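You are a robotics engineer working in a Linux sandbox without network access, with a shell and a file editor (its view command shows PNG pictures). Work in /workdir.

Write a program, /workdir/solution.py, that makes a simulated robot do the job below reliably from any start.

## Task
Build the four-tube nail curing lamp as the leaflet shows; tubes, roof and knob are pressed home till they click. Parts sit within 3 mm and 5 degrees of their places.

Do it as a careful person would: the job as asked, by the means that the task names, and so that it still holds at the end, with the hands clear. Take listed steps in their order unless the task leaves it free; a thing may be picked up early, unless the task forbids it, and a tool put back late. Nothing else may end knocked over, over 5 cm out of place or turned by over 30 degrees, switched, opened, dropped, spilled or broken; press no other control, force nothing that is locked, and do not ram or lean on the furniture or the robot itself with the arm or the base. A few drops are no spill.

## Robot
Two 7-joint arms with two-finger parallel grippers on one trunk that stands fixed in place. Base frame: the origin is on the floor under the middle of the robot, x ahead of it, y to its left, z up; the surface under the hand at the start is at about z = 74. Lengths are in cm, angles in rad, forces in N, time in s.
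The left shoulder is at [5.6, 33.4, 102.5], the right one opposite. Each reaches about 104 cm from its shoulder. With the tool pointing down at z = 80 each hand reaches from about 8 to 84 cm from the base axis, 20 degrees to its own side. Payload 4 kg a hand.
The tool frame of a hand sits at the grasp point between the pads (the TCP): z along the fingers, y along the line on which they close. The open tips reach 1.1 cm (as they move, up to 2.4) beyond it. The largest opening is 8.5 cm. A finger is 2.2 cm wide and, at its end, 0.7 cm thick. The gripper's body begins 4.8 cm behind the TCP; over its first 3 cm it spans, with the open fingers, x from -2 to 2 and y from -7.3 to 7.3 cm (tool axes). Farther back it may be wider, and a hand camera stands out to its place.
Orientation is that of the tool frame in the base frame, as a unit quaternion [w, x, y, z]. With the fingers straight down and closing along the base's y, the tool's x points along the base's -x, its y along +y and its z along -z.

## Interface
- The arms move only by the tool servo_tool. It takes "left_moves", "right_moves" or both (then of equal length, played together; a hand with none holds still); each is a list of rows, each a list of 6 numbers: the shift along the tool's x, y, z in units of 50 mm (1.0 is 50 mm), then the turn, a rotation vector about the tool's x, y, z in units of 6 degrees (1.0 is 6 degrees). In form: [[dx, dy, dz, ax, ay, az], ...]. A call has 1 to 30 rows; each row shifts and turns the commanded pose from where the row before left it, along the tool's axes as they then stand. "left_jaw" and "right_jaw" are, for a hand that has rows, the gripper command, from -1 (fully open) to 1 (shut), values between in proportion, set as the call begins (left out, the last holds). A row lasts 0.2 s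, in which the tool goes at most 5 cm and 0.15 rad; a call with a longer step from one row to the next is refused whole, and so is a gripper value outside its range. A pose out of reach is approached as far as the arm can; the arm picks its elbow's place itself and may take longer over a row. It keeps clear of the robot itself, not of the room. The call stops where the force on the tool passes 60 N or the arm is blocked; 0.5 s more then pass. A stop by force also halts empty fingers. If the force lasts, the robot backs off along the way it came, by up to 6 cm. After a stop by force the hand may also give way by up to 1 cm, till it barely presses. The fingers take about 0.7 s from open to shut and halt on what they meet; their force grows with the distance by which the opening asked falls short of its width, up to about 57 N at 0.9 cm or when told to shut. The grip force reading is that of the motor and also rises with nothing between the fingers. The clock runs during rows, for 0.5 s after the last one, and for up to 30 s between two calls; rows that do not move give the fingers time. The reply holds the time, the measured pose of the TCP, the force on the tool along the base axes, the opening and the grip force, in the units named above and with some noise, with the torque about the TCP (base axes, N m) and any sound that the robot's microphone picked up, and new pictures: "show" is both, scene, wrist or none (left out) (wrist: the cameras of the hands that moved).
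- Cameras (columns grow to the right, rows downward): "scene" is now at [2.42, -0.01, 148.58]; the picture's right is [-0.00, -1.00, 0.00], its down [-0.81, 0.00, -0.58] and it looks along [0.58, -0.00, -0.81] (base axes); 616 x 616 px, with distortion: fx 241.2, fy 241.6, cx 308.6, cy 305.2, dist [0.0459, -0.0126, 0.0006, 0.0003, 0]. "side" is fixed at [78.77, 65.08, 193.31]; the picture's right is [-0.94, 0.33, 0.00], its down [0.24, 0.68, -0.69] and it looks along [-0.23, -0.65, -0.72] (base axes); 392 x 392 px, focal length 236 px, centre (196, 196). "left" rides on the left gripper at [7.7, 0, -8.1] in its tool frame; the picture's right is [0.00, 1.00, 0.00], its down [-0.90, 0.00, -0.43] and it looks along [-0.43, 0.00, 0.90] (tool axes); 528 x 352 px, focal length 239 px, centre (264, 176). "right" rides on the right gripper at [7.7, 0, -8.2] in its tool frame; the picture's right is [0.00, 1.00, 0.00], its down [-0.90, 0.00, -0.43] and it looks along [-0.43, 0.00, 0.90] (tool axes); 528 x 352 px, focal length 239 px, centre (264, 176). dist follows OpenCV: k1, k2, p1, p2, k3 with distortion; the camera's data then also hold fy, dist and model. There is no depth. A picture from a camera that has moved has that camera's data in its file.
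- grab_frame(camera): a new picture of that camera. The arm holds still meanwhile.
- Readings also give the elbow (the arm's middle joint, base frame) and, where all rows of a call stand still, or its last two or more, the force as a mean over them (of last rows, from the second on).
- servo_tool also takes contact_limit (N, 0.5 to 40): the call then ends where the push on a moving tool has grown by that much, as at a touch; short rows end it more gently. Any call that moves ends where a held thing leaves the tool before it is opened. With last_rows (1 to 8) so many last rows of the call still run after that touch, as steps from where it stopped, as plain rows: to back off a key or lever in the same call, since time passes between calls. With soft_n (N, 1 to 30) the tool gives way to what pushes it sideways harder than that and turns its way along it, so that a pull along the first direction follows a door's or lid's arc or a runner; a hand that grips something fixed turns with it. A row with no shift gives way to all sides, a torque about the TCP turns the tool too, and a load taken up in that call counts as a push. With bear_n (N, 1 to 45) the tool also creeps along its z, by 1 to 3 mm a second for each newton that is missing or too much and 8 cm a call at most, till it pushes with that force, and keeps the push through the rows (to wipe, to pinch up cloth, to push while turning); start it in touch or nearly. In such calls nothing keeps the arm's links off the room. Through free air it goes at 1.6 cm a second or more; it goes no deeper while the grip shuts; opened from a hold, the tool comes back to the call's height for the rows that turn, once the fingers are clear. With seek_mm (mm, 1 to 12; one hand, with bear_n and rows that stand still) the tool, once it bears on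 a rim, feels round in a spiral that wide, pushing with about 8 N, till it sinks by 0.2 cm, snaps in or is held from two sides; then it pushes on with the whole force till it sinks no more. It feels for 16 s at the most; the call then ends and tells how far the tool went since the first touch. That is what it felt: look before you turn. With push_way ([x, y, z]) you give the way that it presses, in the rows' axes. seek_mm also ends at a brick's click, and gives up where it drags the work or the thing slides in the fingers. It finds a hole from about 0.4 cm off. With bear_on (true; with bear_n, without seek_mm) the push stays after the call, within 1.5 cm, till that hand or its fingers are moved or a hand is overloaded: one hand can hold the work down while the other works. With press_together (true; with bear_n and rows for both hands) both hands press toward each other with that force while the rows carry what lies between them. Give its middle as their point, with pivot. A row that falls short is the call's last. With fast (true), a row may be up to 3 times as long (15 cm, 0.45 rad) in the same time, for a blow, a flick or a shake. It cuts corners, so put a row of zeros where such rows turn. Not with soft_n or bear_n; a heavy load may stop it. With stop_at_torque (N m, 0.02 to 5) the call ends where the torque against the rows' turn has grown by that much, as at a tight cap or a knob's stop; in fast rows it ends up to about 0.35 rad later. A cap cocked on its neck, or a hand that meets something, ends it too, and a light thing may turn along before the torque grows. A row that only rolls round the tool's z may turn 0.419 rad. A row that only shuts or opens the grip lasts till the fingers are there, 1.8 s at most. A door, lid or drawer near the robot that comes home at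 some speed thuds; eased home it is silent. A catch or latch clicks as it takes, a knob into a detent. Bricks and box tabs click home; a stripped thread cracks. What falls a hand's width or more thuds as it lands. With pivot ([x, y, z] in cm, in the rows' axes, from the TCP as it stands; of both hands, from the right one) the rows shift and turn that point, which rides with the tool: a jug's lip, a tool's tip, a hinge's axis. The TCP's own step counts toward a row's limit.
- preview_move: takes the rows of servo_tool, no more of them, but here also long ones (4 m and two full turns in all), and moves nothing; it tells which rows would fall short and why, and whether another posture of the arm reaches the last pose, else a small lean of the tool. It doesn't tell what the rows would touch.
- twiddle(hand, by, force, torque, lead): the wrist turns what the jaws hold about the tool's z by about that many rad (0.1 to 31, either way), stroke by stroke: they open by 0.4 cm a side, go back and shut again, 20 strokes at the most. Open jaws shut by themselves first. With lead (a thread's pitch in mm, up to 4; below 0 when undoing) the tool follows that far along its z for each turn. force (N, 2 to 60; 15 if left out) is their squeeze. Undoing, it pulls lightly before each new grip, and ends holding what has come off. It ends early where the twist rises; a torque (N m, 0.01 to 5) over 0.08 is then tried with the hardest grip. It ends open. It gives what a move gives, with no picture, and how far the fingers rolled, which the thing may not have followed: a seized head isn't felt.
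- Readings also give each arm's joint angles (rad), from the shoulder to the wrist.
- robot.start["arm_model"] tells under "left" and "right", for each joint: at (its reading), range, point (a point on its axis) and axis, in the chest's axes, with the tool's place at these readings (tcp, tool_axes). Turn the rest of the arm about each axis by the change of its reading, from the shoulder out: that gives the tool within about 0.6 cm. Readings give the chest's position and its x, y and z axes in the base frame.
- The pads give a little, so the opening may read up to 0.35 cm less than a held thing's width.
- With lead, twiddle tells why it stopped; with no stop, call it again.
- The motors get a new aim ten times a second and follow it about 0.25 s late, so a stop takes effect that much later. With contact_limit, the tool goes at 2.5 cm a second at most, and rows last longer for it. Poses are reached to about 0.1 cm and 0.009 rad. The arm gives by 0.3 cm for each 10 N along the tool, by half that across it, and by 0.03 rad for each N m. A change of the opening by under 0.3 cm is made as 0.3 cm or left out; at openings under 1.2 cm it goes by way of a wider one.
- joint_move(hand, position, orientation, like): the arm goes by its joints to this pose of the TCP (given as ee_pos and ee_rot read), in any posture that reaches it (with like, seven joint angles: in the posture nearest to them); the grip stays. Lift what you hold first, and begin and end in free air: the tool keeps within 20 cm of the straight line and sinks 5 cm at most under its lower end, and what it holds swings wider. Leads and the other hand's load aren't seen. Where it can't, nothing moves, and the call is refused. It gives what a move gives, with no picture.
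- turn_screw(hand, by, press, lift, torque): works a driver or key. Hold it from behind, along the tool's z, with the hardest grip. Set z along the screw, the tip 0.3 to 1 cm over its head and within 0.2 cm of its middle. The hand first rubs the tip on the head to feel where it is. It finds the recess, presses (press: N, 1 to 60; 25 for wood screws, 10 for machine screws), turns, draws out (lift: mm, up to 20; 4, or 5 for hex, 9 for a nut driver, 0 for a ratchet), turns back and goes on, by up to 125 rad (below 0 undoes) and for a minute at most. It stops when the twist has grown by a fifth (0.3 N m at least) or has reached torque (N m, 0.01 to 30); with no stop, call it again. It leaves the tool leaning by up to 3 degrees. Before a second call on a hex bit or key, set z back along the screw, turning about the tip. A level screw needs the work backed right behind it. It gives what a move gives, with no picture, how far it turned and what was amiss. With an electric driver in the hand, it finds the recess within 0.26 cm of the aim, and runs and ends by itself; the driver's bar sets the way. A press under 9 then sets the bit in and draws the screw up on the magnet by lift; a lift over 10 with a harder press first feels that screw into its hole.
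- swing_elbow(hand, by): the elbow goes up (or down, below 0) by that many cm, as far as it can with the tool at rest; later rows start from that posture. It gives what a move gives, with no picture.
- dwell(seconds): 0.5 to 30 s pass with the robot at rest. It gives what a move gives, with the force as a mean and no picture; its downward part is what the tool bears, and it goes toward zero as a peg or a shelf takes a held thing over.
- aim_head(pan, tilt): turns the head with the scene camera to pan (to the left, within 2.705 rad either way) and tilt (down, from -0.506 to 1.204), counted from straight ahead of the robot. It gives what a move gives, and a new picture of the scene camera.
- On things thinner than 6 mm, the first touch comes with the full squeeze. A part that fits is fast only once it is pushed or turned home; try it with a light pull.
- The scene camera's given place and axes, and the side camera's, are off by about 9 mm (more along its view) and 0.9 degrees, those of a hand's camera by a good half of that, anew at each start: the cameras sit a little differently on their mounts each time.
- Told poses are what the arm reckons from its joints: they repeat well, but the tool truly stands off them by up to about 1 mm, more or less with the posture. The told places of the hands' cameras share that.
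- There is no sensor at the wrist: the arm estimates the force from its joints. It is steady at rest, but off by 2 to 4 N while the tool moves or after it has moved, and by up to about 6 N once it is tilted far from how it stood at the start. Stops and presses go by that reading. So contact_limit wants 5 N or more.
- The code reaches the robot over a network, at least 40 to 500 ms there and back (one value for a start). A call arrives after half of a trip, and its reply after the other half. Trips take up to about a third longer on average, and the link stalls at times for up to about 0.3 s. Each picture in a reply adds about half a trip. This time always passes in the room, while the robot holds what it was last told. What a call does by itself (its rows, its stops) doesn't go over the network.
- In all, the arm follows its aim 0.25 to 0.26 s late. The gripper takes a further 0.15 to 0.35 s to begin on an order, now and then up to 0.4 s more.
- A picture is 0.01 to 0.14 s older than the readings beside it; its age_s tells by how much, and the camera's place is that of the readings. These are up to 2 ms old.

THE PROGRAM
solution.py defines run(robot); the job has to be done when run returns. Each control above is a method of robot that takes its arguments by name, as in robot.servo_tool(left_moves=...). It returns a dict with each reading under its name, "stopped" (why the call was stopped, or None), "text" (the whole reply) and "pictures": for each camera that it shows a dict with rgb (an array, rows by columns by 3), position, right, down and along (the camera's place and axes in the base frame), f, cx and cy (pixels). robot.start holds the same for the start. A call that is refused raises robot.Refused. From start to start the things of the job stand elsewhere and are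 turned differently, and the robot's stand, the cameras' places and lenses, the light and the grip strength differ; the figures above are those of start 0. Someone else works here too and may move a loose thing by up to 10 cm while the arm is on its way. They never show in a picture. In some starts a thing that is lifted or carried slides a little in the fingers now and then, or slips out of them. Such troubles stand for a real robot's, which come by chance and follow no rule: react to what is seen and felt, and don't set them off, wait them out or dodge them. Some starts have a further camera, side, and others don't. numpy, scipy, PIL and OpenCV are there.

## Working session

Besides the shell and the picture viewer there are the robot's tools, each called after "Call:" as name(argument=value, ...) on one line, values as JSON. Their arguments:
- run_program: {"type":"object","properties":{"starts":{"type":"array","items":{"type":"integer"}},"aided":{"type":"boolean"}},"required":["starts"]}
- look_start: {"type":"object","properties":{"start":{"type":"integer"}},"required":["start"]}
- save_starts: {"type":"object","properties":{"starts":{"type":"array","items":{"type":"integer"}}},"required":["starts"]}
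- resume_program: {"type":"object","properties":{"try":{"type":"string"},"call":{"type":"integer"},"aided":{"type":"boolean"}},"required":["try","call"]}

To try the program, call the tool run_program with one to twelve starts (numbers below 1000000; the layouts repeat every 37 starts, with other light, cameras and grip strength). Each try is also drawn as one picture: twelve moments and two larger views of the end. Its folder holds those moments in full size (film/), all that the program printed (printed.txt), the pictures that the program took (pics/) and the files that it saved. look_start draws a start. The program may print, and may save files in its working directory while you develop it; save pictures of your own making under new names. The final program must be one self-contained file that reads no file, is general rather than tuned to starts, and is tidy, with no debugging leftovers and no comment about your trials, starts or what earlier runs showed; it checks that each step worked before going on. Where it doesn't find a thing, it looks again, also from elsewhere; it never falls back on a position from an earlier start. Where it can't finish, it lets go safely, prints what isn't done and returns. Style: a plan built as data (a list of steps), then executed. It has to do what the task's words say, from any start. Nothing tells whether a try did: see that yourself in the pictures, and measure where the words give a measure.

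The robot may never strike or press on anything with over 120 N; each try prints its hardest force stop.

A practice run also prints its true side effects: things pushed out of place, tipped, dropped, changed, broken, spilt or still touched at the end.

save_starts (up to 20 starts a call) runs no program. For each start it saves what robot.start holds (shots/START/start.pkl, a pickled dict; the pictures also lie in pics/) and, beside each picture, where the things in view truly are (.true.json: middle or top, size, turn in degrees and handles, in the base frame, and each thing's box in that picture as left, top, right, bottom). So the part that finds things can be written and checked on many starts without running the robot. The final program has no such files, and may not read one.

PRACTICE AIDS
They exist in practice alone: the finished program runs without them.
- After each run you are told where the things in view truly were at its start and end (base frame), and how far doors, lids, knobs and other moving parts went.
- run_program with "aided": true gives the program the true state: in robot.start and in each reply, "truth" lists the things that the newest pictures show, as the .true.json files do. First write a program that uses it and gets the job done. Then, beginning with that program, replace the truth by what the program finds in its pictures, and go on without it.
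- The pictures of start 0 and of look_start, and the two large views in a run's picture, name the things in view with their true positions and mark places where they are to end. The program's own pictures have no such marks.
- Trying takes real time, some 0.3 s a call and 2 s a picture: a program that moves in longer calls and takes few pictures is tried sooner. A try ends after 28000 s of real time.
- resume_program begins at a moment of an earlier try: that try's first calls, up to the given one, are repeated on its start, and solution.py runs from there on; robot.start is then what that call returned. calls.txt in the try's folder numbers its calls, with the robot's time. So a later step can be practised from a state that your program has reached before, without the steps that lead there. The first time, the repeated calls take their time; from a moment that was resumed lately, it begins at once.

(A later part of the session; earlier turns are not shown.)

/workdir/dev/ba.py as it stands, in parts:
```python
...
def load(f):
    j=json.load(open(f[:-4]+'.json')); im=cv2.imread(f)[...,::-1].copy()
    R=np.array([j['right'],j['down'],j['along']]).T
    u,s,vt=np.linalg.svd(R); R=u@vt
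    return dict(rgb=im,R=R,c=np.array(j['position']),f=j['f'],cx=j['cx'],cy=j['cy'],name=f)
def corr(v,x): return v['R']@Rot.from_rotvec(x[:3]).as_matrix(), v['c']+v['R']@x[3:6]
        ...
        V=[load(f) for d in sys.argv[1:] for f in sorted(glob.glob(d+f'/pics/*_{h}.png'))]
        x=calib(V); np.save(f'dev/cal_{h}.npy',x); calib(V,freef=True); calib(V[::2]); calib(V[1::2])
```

View /workdir/pics/a.png

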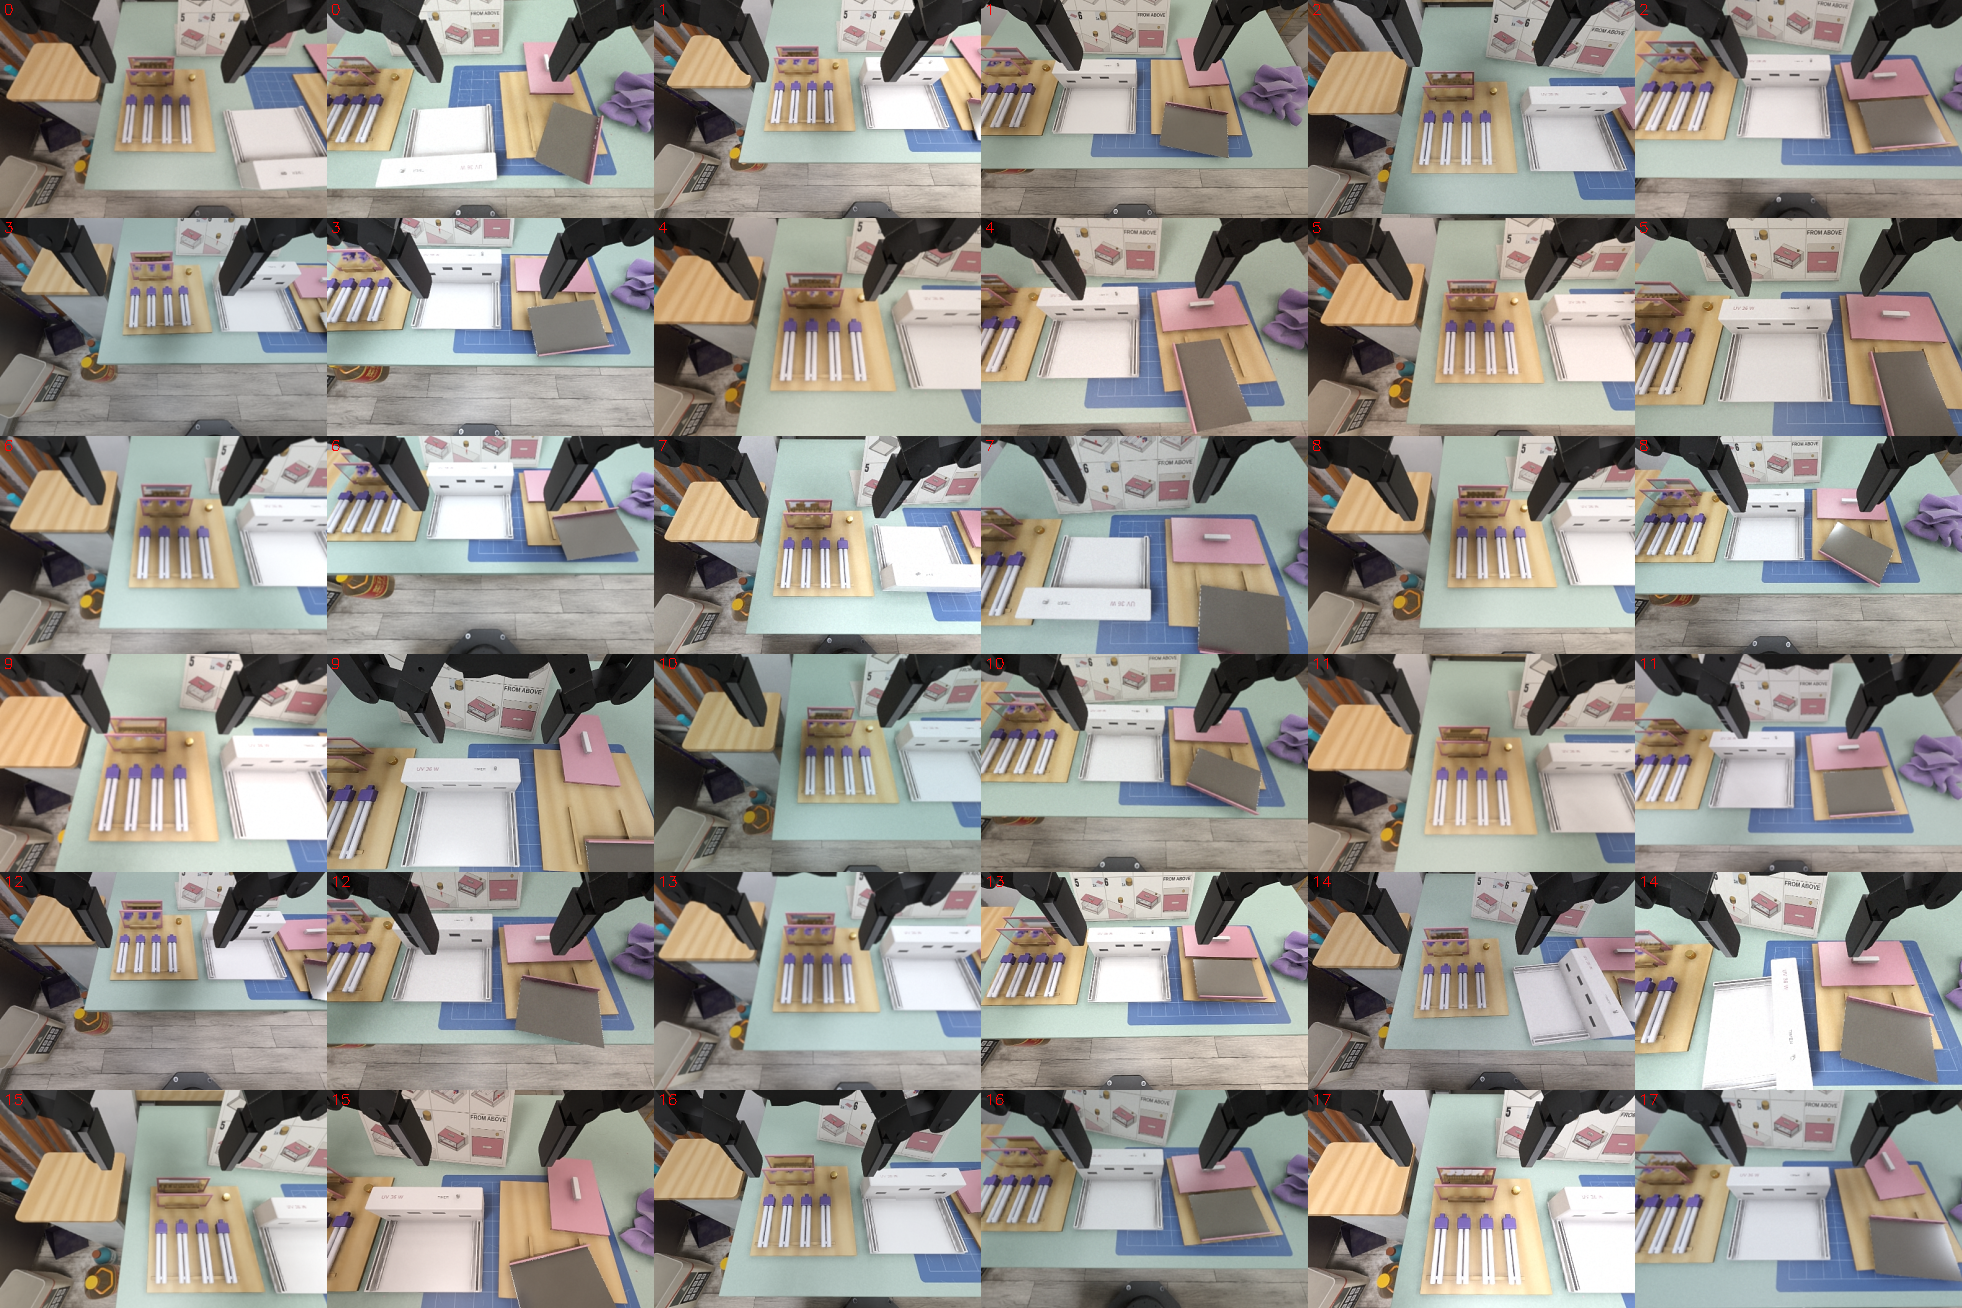

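View /workdir/pics/b.png

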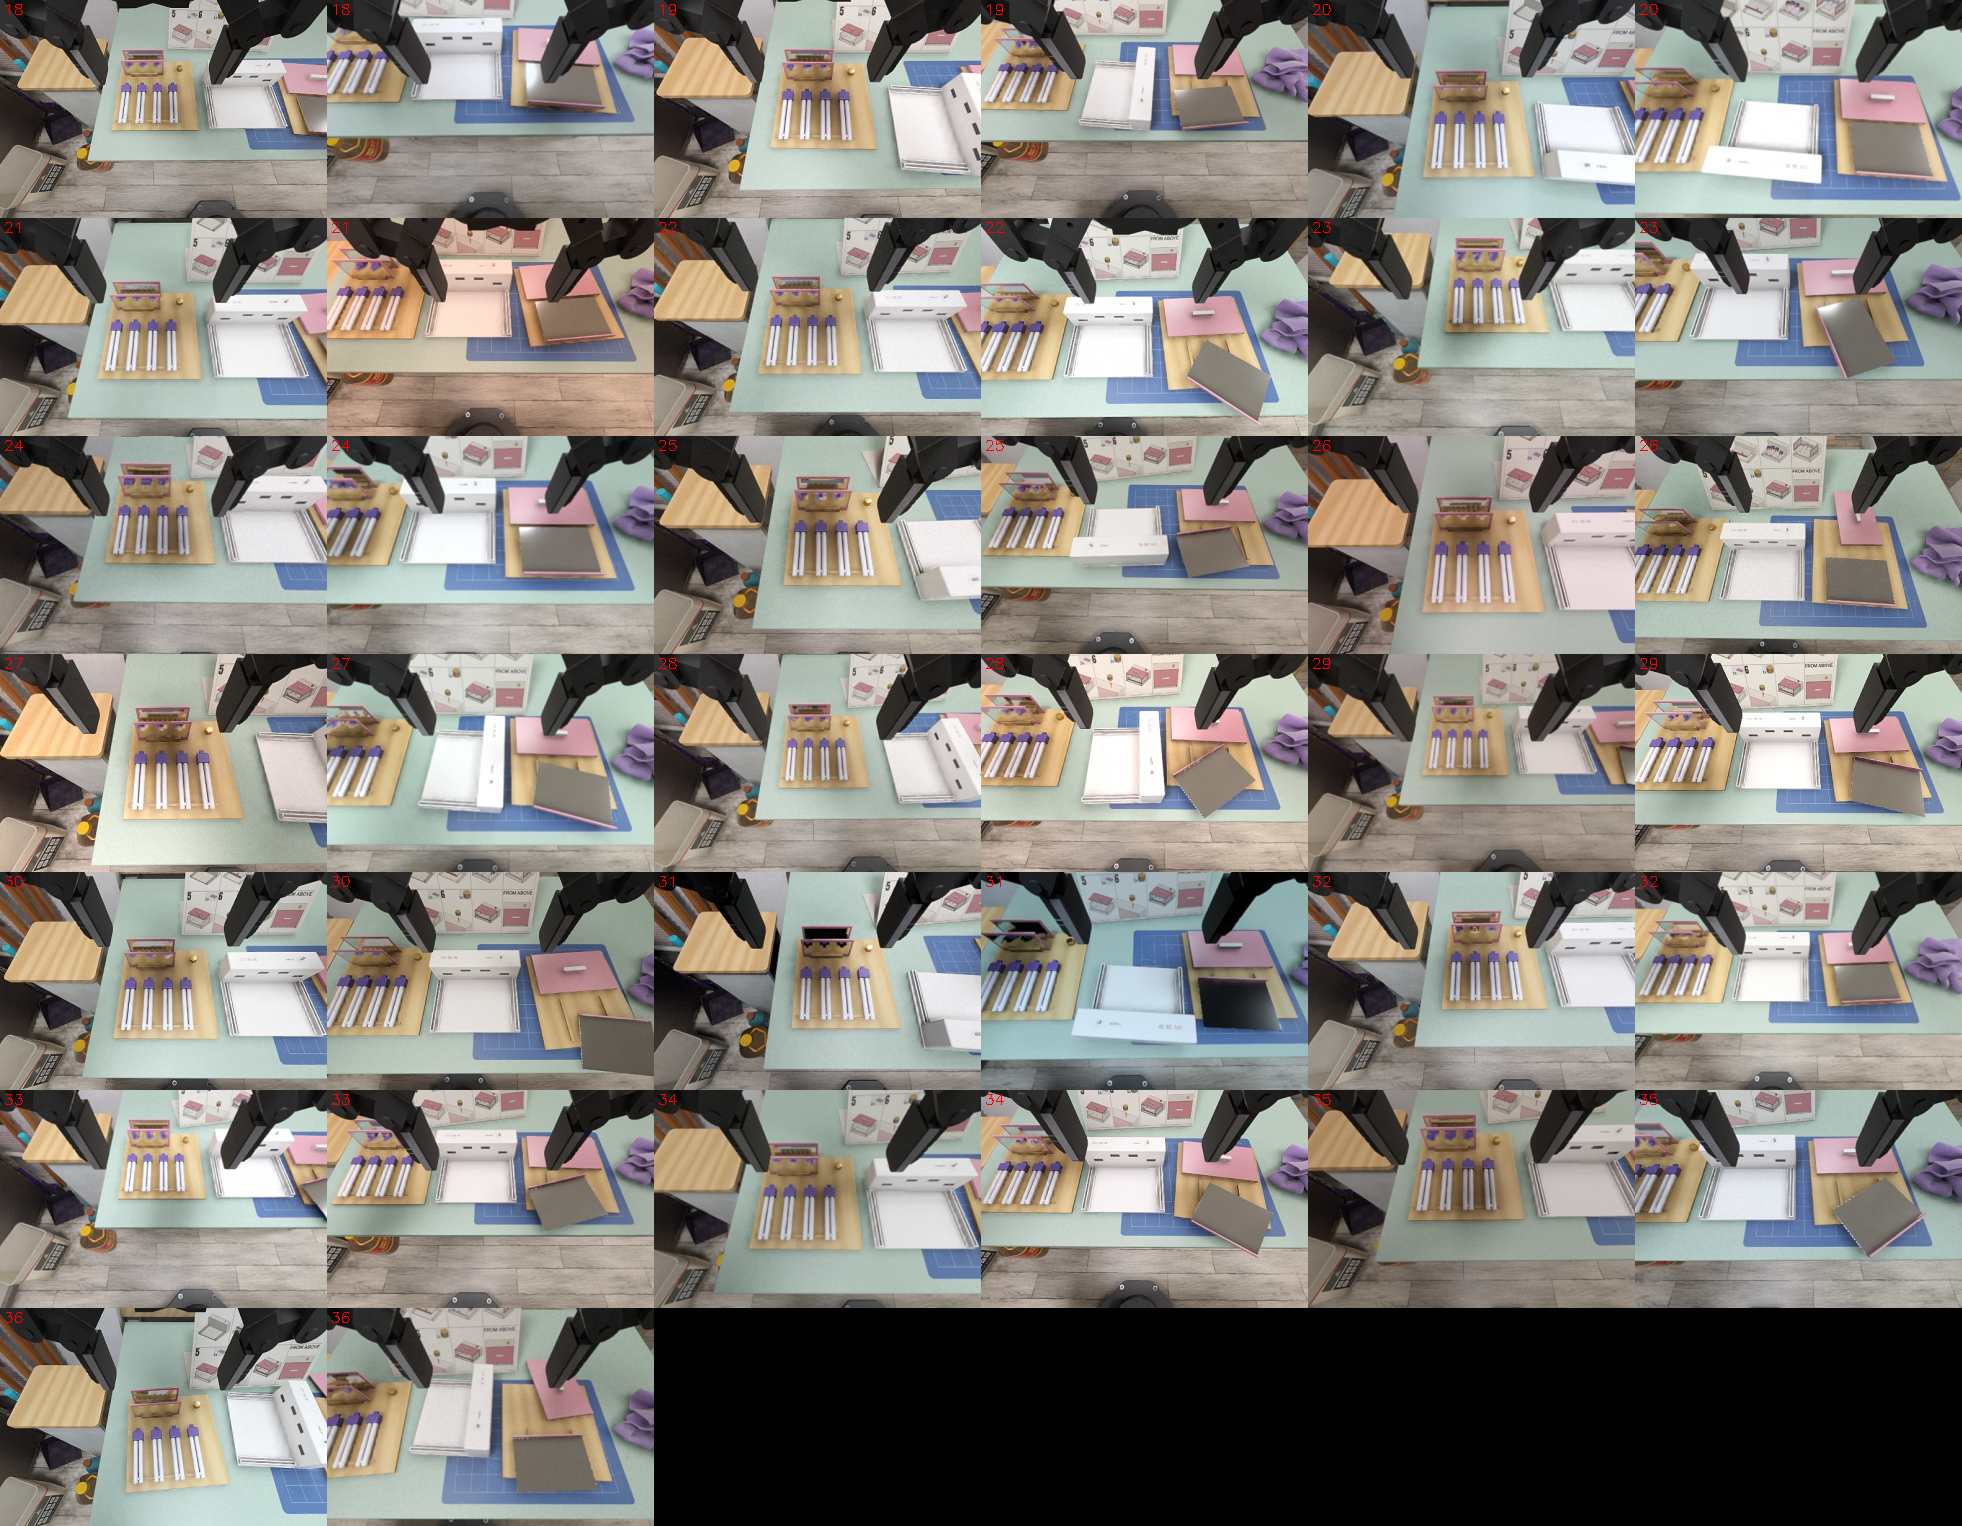

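```bash
cd /workdir; cat > dev/rect.py <<'E'
import sys; sys.path.insert(0,'dev')
from ba import *
def cview(f,x=None):
    v=load(f); h='left' if 'left' in f else 'right'
    if x is None: x=np.load(f'dev/cal_{h}.npy')
    v['R'],v['c']=corr(v,x); return v
def proj(v,P):
    q=(np.asarray(P,float)-v['c'])@v['R']
    return np.stack([q[...,0]/q[...,2]*v['f']+v['cx']-.5,q[...,1]/q[...,2]*v['f']+v['cy']-.5],-1)
def rect(v,o,a,b,ra,rb,s=50,grid=1,gain=None):
    A=np.arange(ra[0],ra[1],1/s);B=np.arange(rb[1],rb[0],-1/s)
    P=np.array(o,float)+A[None,:,None]*np.array(a,float)+B[:,None,None]*np.array(b,float)
    uv=proj(v,P).astype(np.float32)
    im=cv2.remap(v['rgb'],uv[...,0],uv[...,1],cv2.INTER_CUBIC)
    if gain: im=np.clip((im.astype(float)-gain[0])*255/(gain[1]-gain[0]),0,255).astype(np.uint8)
    ov=im.copy()
    for t in np.arange(np.ceil(ra[0]),ra[1],grid):
        x=int(round((t-ra[0])*s)); cv2.line(ov,(x,0),(x,im.shape[0]),(255,0,0),1)
    for t in np.arange(np.ceil(rb[0]),rb[1],grid):
        y=int(round((rb[1]-t)*s)); cv2.line(ov,(0,y),(im.shape[1],y),(255,0,0),1)
    im=cv2.addWeighted(im,.7,ov,.3,0)
    for t in np.arange(np.ceil(ra[0]),ra[1],1): cv2.putText(im,f'{t:g}',(int((t-ra[0])*s)+2,12),0,.4,(0,0,255),1)
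    for t in np.arange(np.ceil(rb[0]),rb[1],1): cv2.putText(im,f'{t:g}',(2,int((rb[1]-t)*s)-2),0,.4,(0,0,255),1)
    return im
def save(f,ims,axis=0): cv2.imwrite(f,np.concatenate(ims,axis)[...,::-1])
E
python3 - <<'E'
import sys; sys.path.insert(0,'dev')
from rect import *
P='runs/005_start2/pics/%03d_right.png'
X=(0,-1,0);Y=(1,0,0);Z=(0,0,1)
save('pics/a.png',[rect(cview(P%i),(50+5,2,74),X,Z,(-13,13),(-0.5,10.5),s=50) for i in (20,16,13)])
E
```

```text
(no output)
```

View /workdir/pics/a.png

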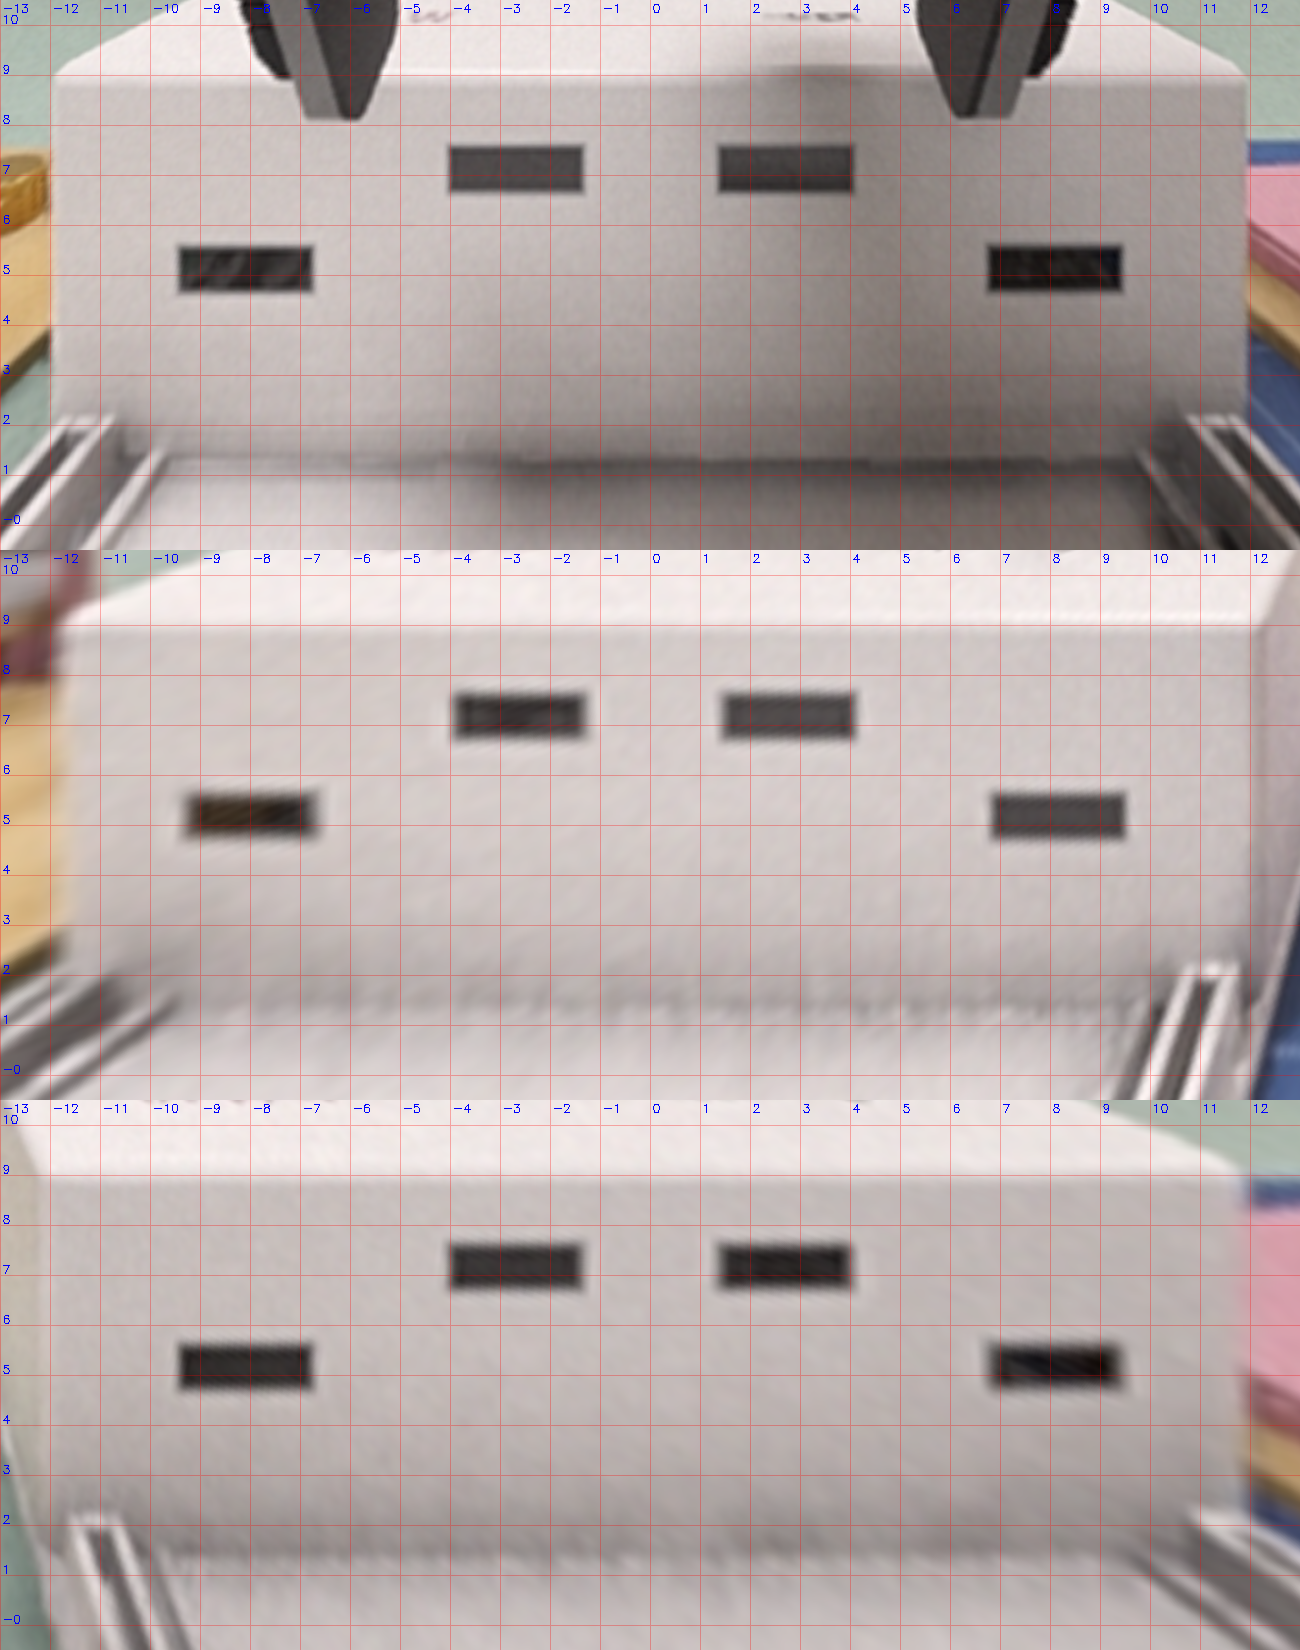

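```bash
cd /workdir; python3 - <<'E'
import sys; sys.path.insert(0,'dev')
from rect import *
P='runs/005_start2/pics/%03d_right.png'
X=(0,-1,0);Y=(1,0,0);Z=(0,0,1)
save('pics/a.png',[rect(cview(P%i),(50,2,74+z),X,Y,(8.5,13),(-11.5,6.5),s=60,gain=(60,255)) for i,z in ((28,2.1),(24,2.1),(27,2.1),(28,1.3),(24,1.3),(27,1.3))],1)
save('pics/b.png',[rect(cview(P%i),(50,2,74+z),X,Y,(-13,13),(4,11.5),s=50,gain=(100,255)) for i,z in ((31,9.1),(17,9.1),(8,9.1),(32,9.1))],0)
E
```

```text
(no output)
```

View /workdir/pics/a.png

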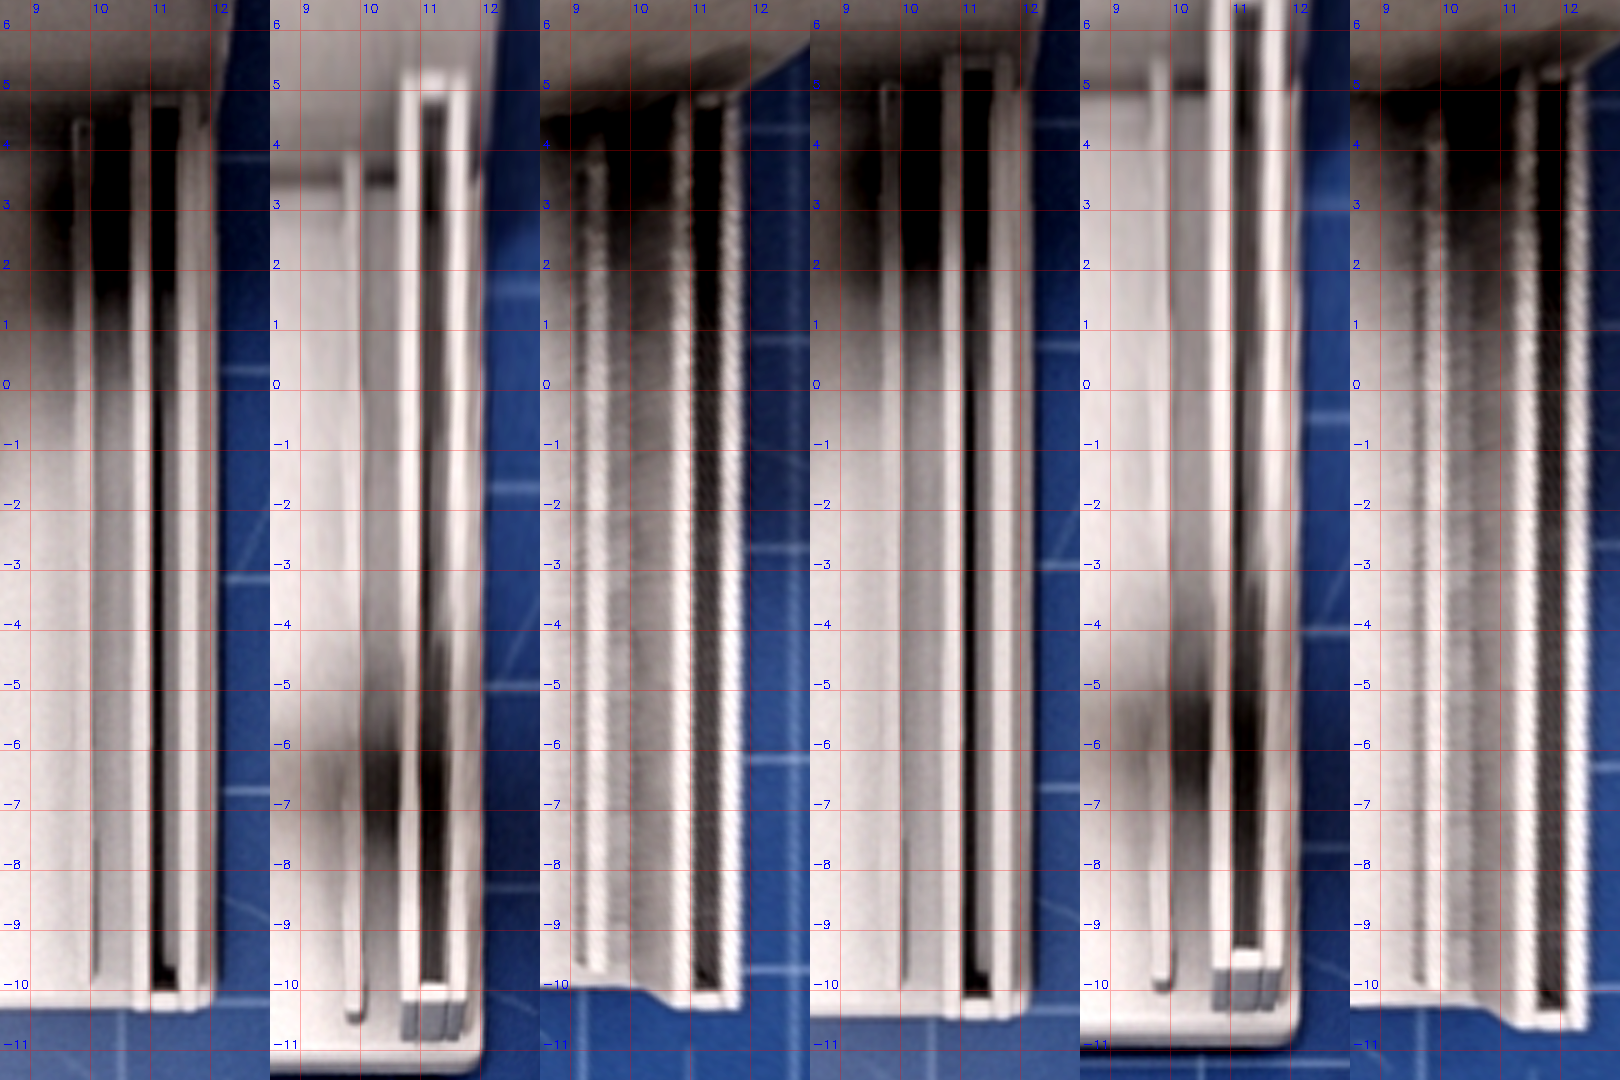

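View /workdir/pics/b.png

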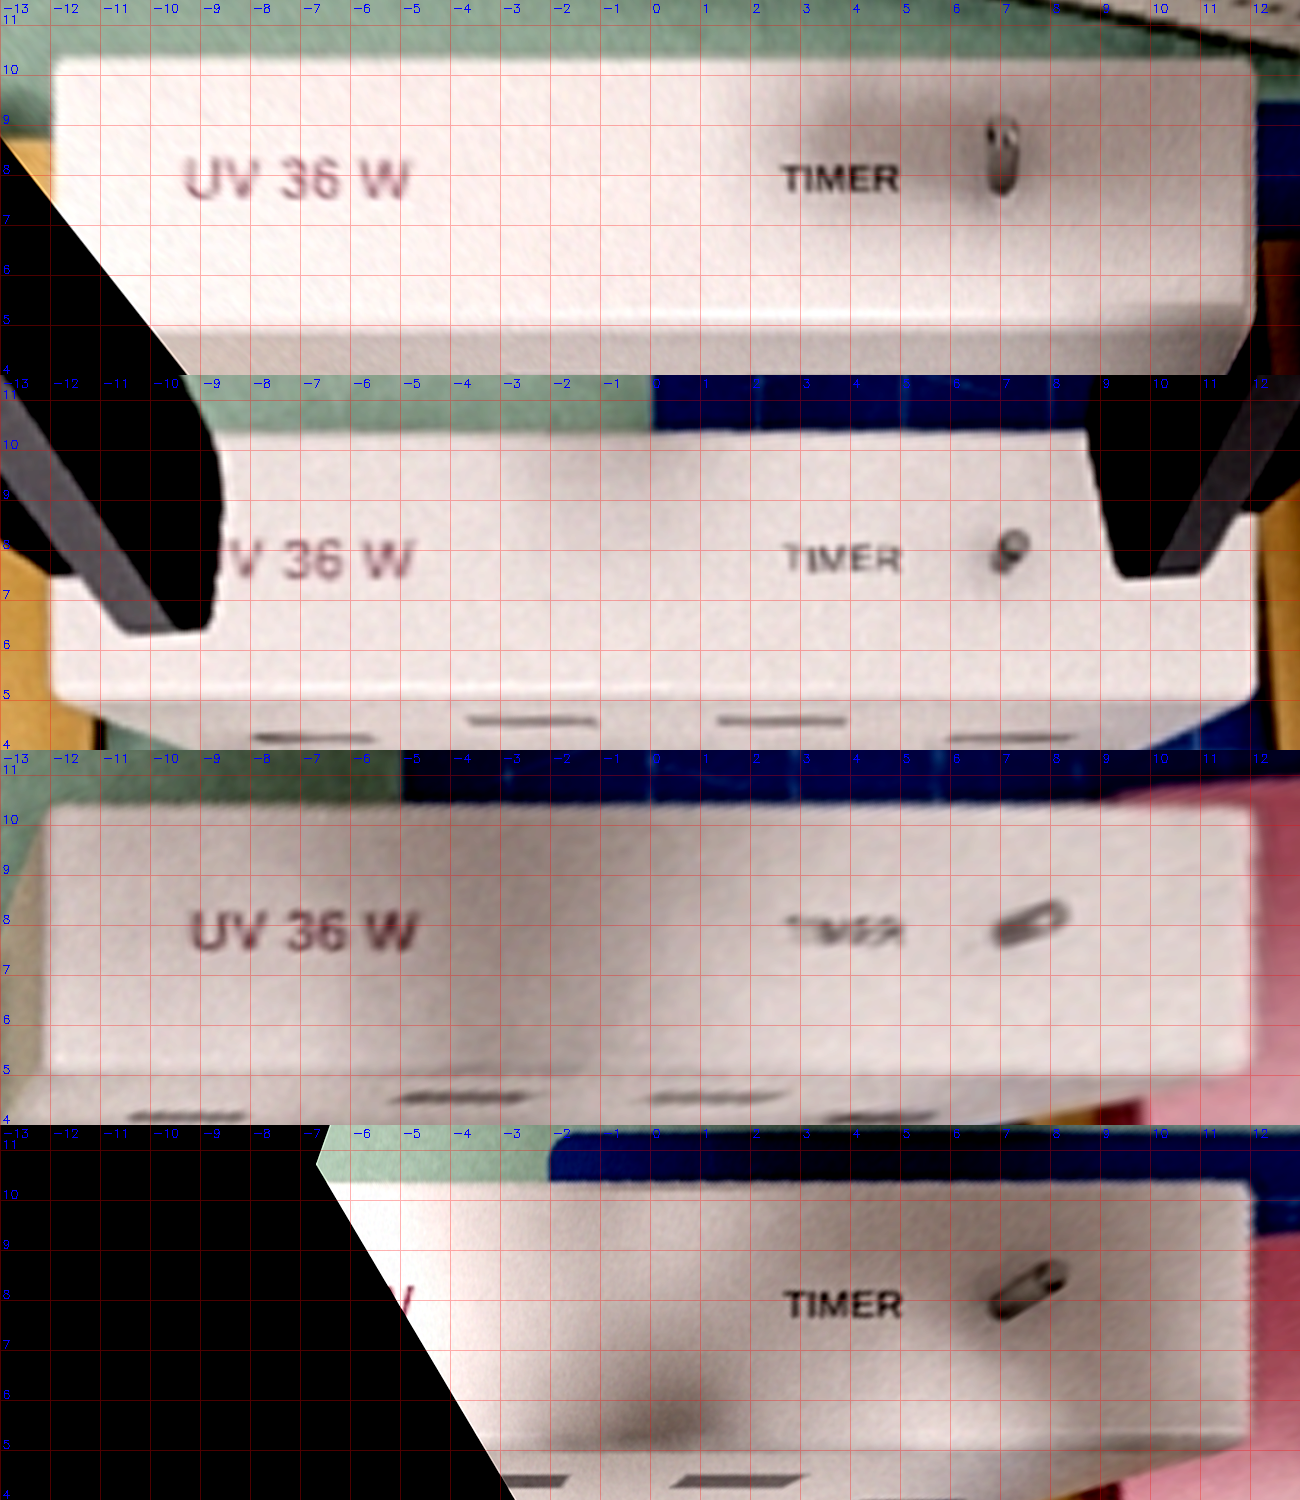

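View /workdir/runs/005_start2/film.png

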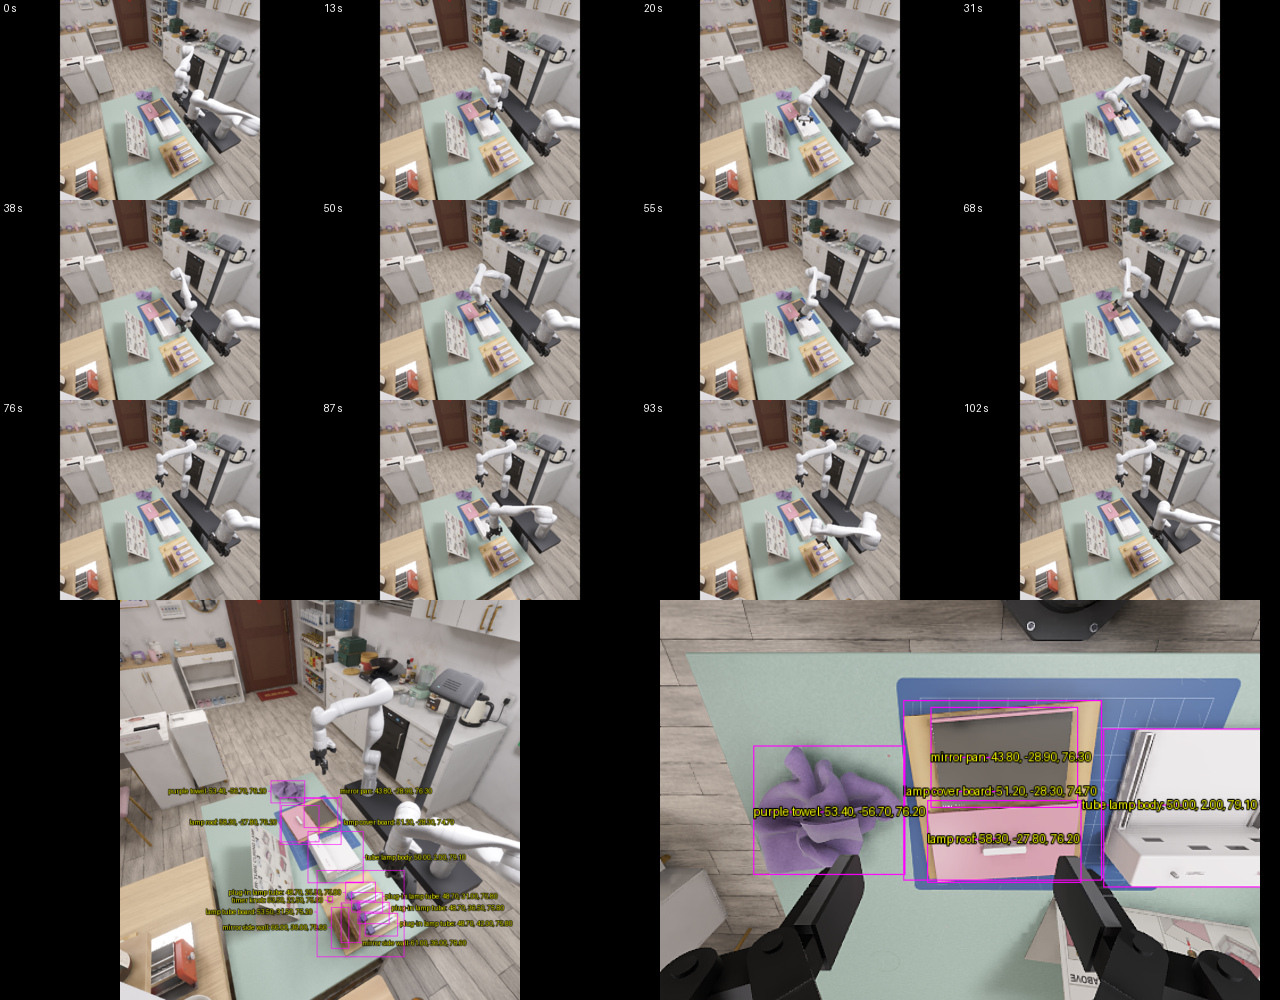

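```bash
cd /workdir; python3 - <<'E'
import cv2,numpy as np
P='runs/004_start2/pics/%03d_right.png'
def crop(i,x0,y0,x1,y1,s):
    a=cv2.imread(P%i)[::-1,::-1][y0:y1,x0:x1]
    return cv2.resize(a,None,fx=s,fy=s,interpolation=cv2.INTER_LANCZOS4)
a=crop(10,355,170,355+150,170+140,5) if 0 else None
A=np.concatenate([crop(9,365,170,515,310,5),crop(9,235,160,385,300,5)],1)
B=np.concatenate([crop(7,385,10,528,130,5),crop(7,270,10,427,130,5)],1)
cv2.imwrite('pics/a.png',np.concatenate([A,B],0))
E
```

```text
(no output)
```

View /workdir/pics/a.png

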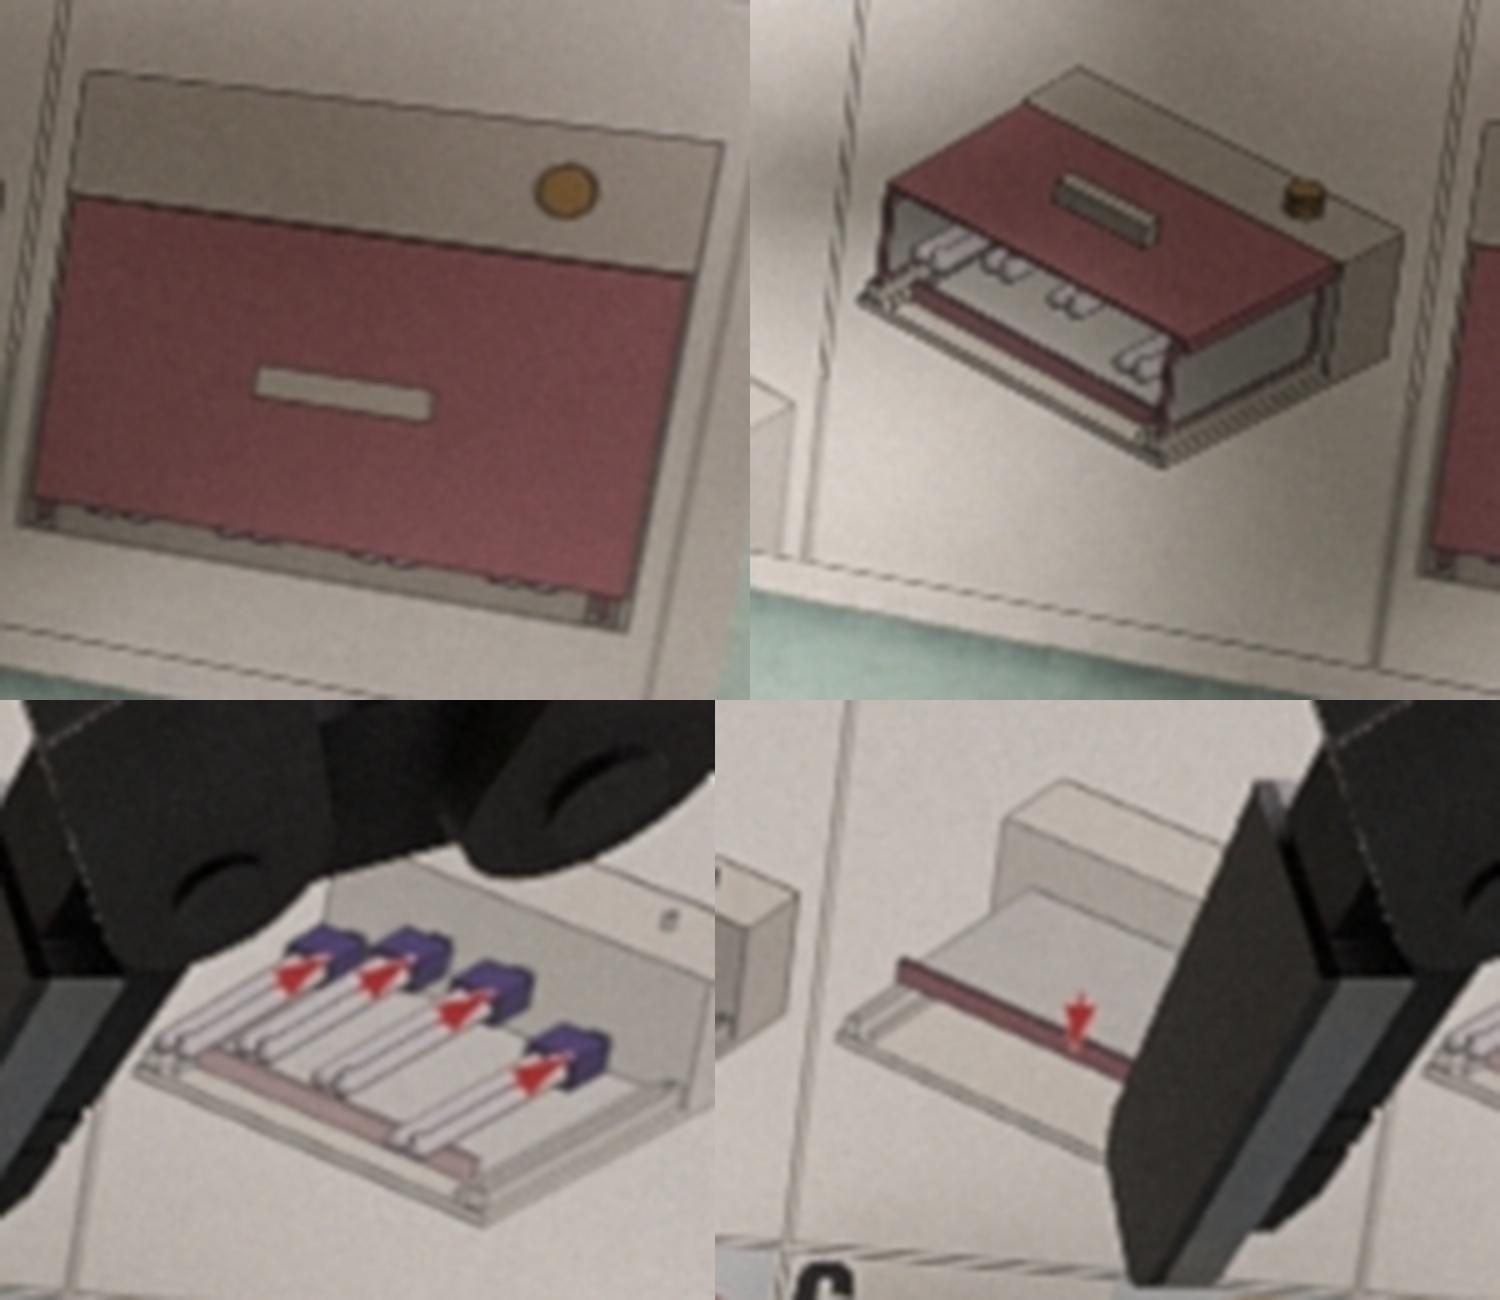

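```bash
cd /workdir; cat > dev/leaf.py <<'E'
import sys; sys.path.insert(0,'dev')
from rect import *
P='runs/004_start2/pics/%03d_right.png'
V=[cview(P%i) for i in (1,3,5,6,7,9,10)]
sift=cv2.SIFT_create(contrastThreshold=0.02);F=[]
for v in V:
    g=cv2.cvtColor(v['rgb'],cv2.COLOR_RGB2GRAY); k,d=sift.detectAndCompute(g,None); F.append((np.array([p.pt for p in k])+.25,d))
pts=[]
for i in range(len(V)):
  for j in range(i):
    for m,n in cv2.BFMatcher().knnMatch(F[i][1],F[j][1],k=2):
        if m.distance<.6*n.distance:
            a=V[i]['R']@np.r_[(F[i][0][m.queryIdx]-[264,176])/238.6,1];b=V[j]['R']@np.r_[(F[j][0][m.trainIdx]-[264,176])/238.6,1]
            t=np.linalg.lstsq(np.c_[a,-b],V[j]['c']-V[i]['c'],rcond=None)[0]
            p=V[i]['c']+t[0]*a;q=V[j]['c']+t[1]*b
            if np.linalg.norm(p-q)<.1 and 70<p[0]<95 and abs(p[1]-2)<20 and 76<p[2]<100: pts.append((p+q)/2)
pts=np.array(pts);s=np.ones(len(pts),bool)
for th in (2,1,.5,.2,.1):
    c=pts[s].mean(0);n=np.linalg.svd(pts[s]-c)[2][2];s=np.abs((pts-c)@n)<th
n*=np.sign(n[2]);a=np.cross([0,0,1],n);a/=np.linalg.norm(a);b=np.cross(n,a)
print(c,n,a,b,s.sum())
np.save('dev/leafplane.npy',np.array([c,n,a,b]))
save('pics/a.png',[rect(V[0],c,a,b,(-24,22),(-17,17),s=25)])
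E
python3 dev/leaf.py
```

```text
[81.93676533  1.90546923 86.55342463] [-0.84862328  0.17560693  0.49899973] [-0.20263847 -0.97925362  0.        ] [ 0.48864729 -0.10111654  0.86660214] 1308
```

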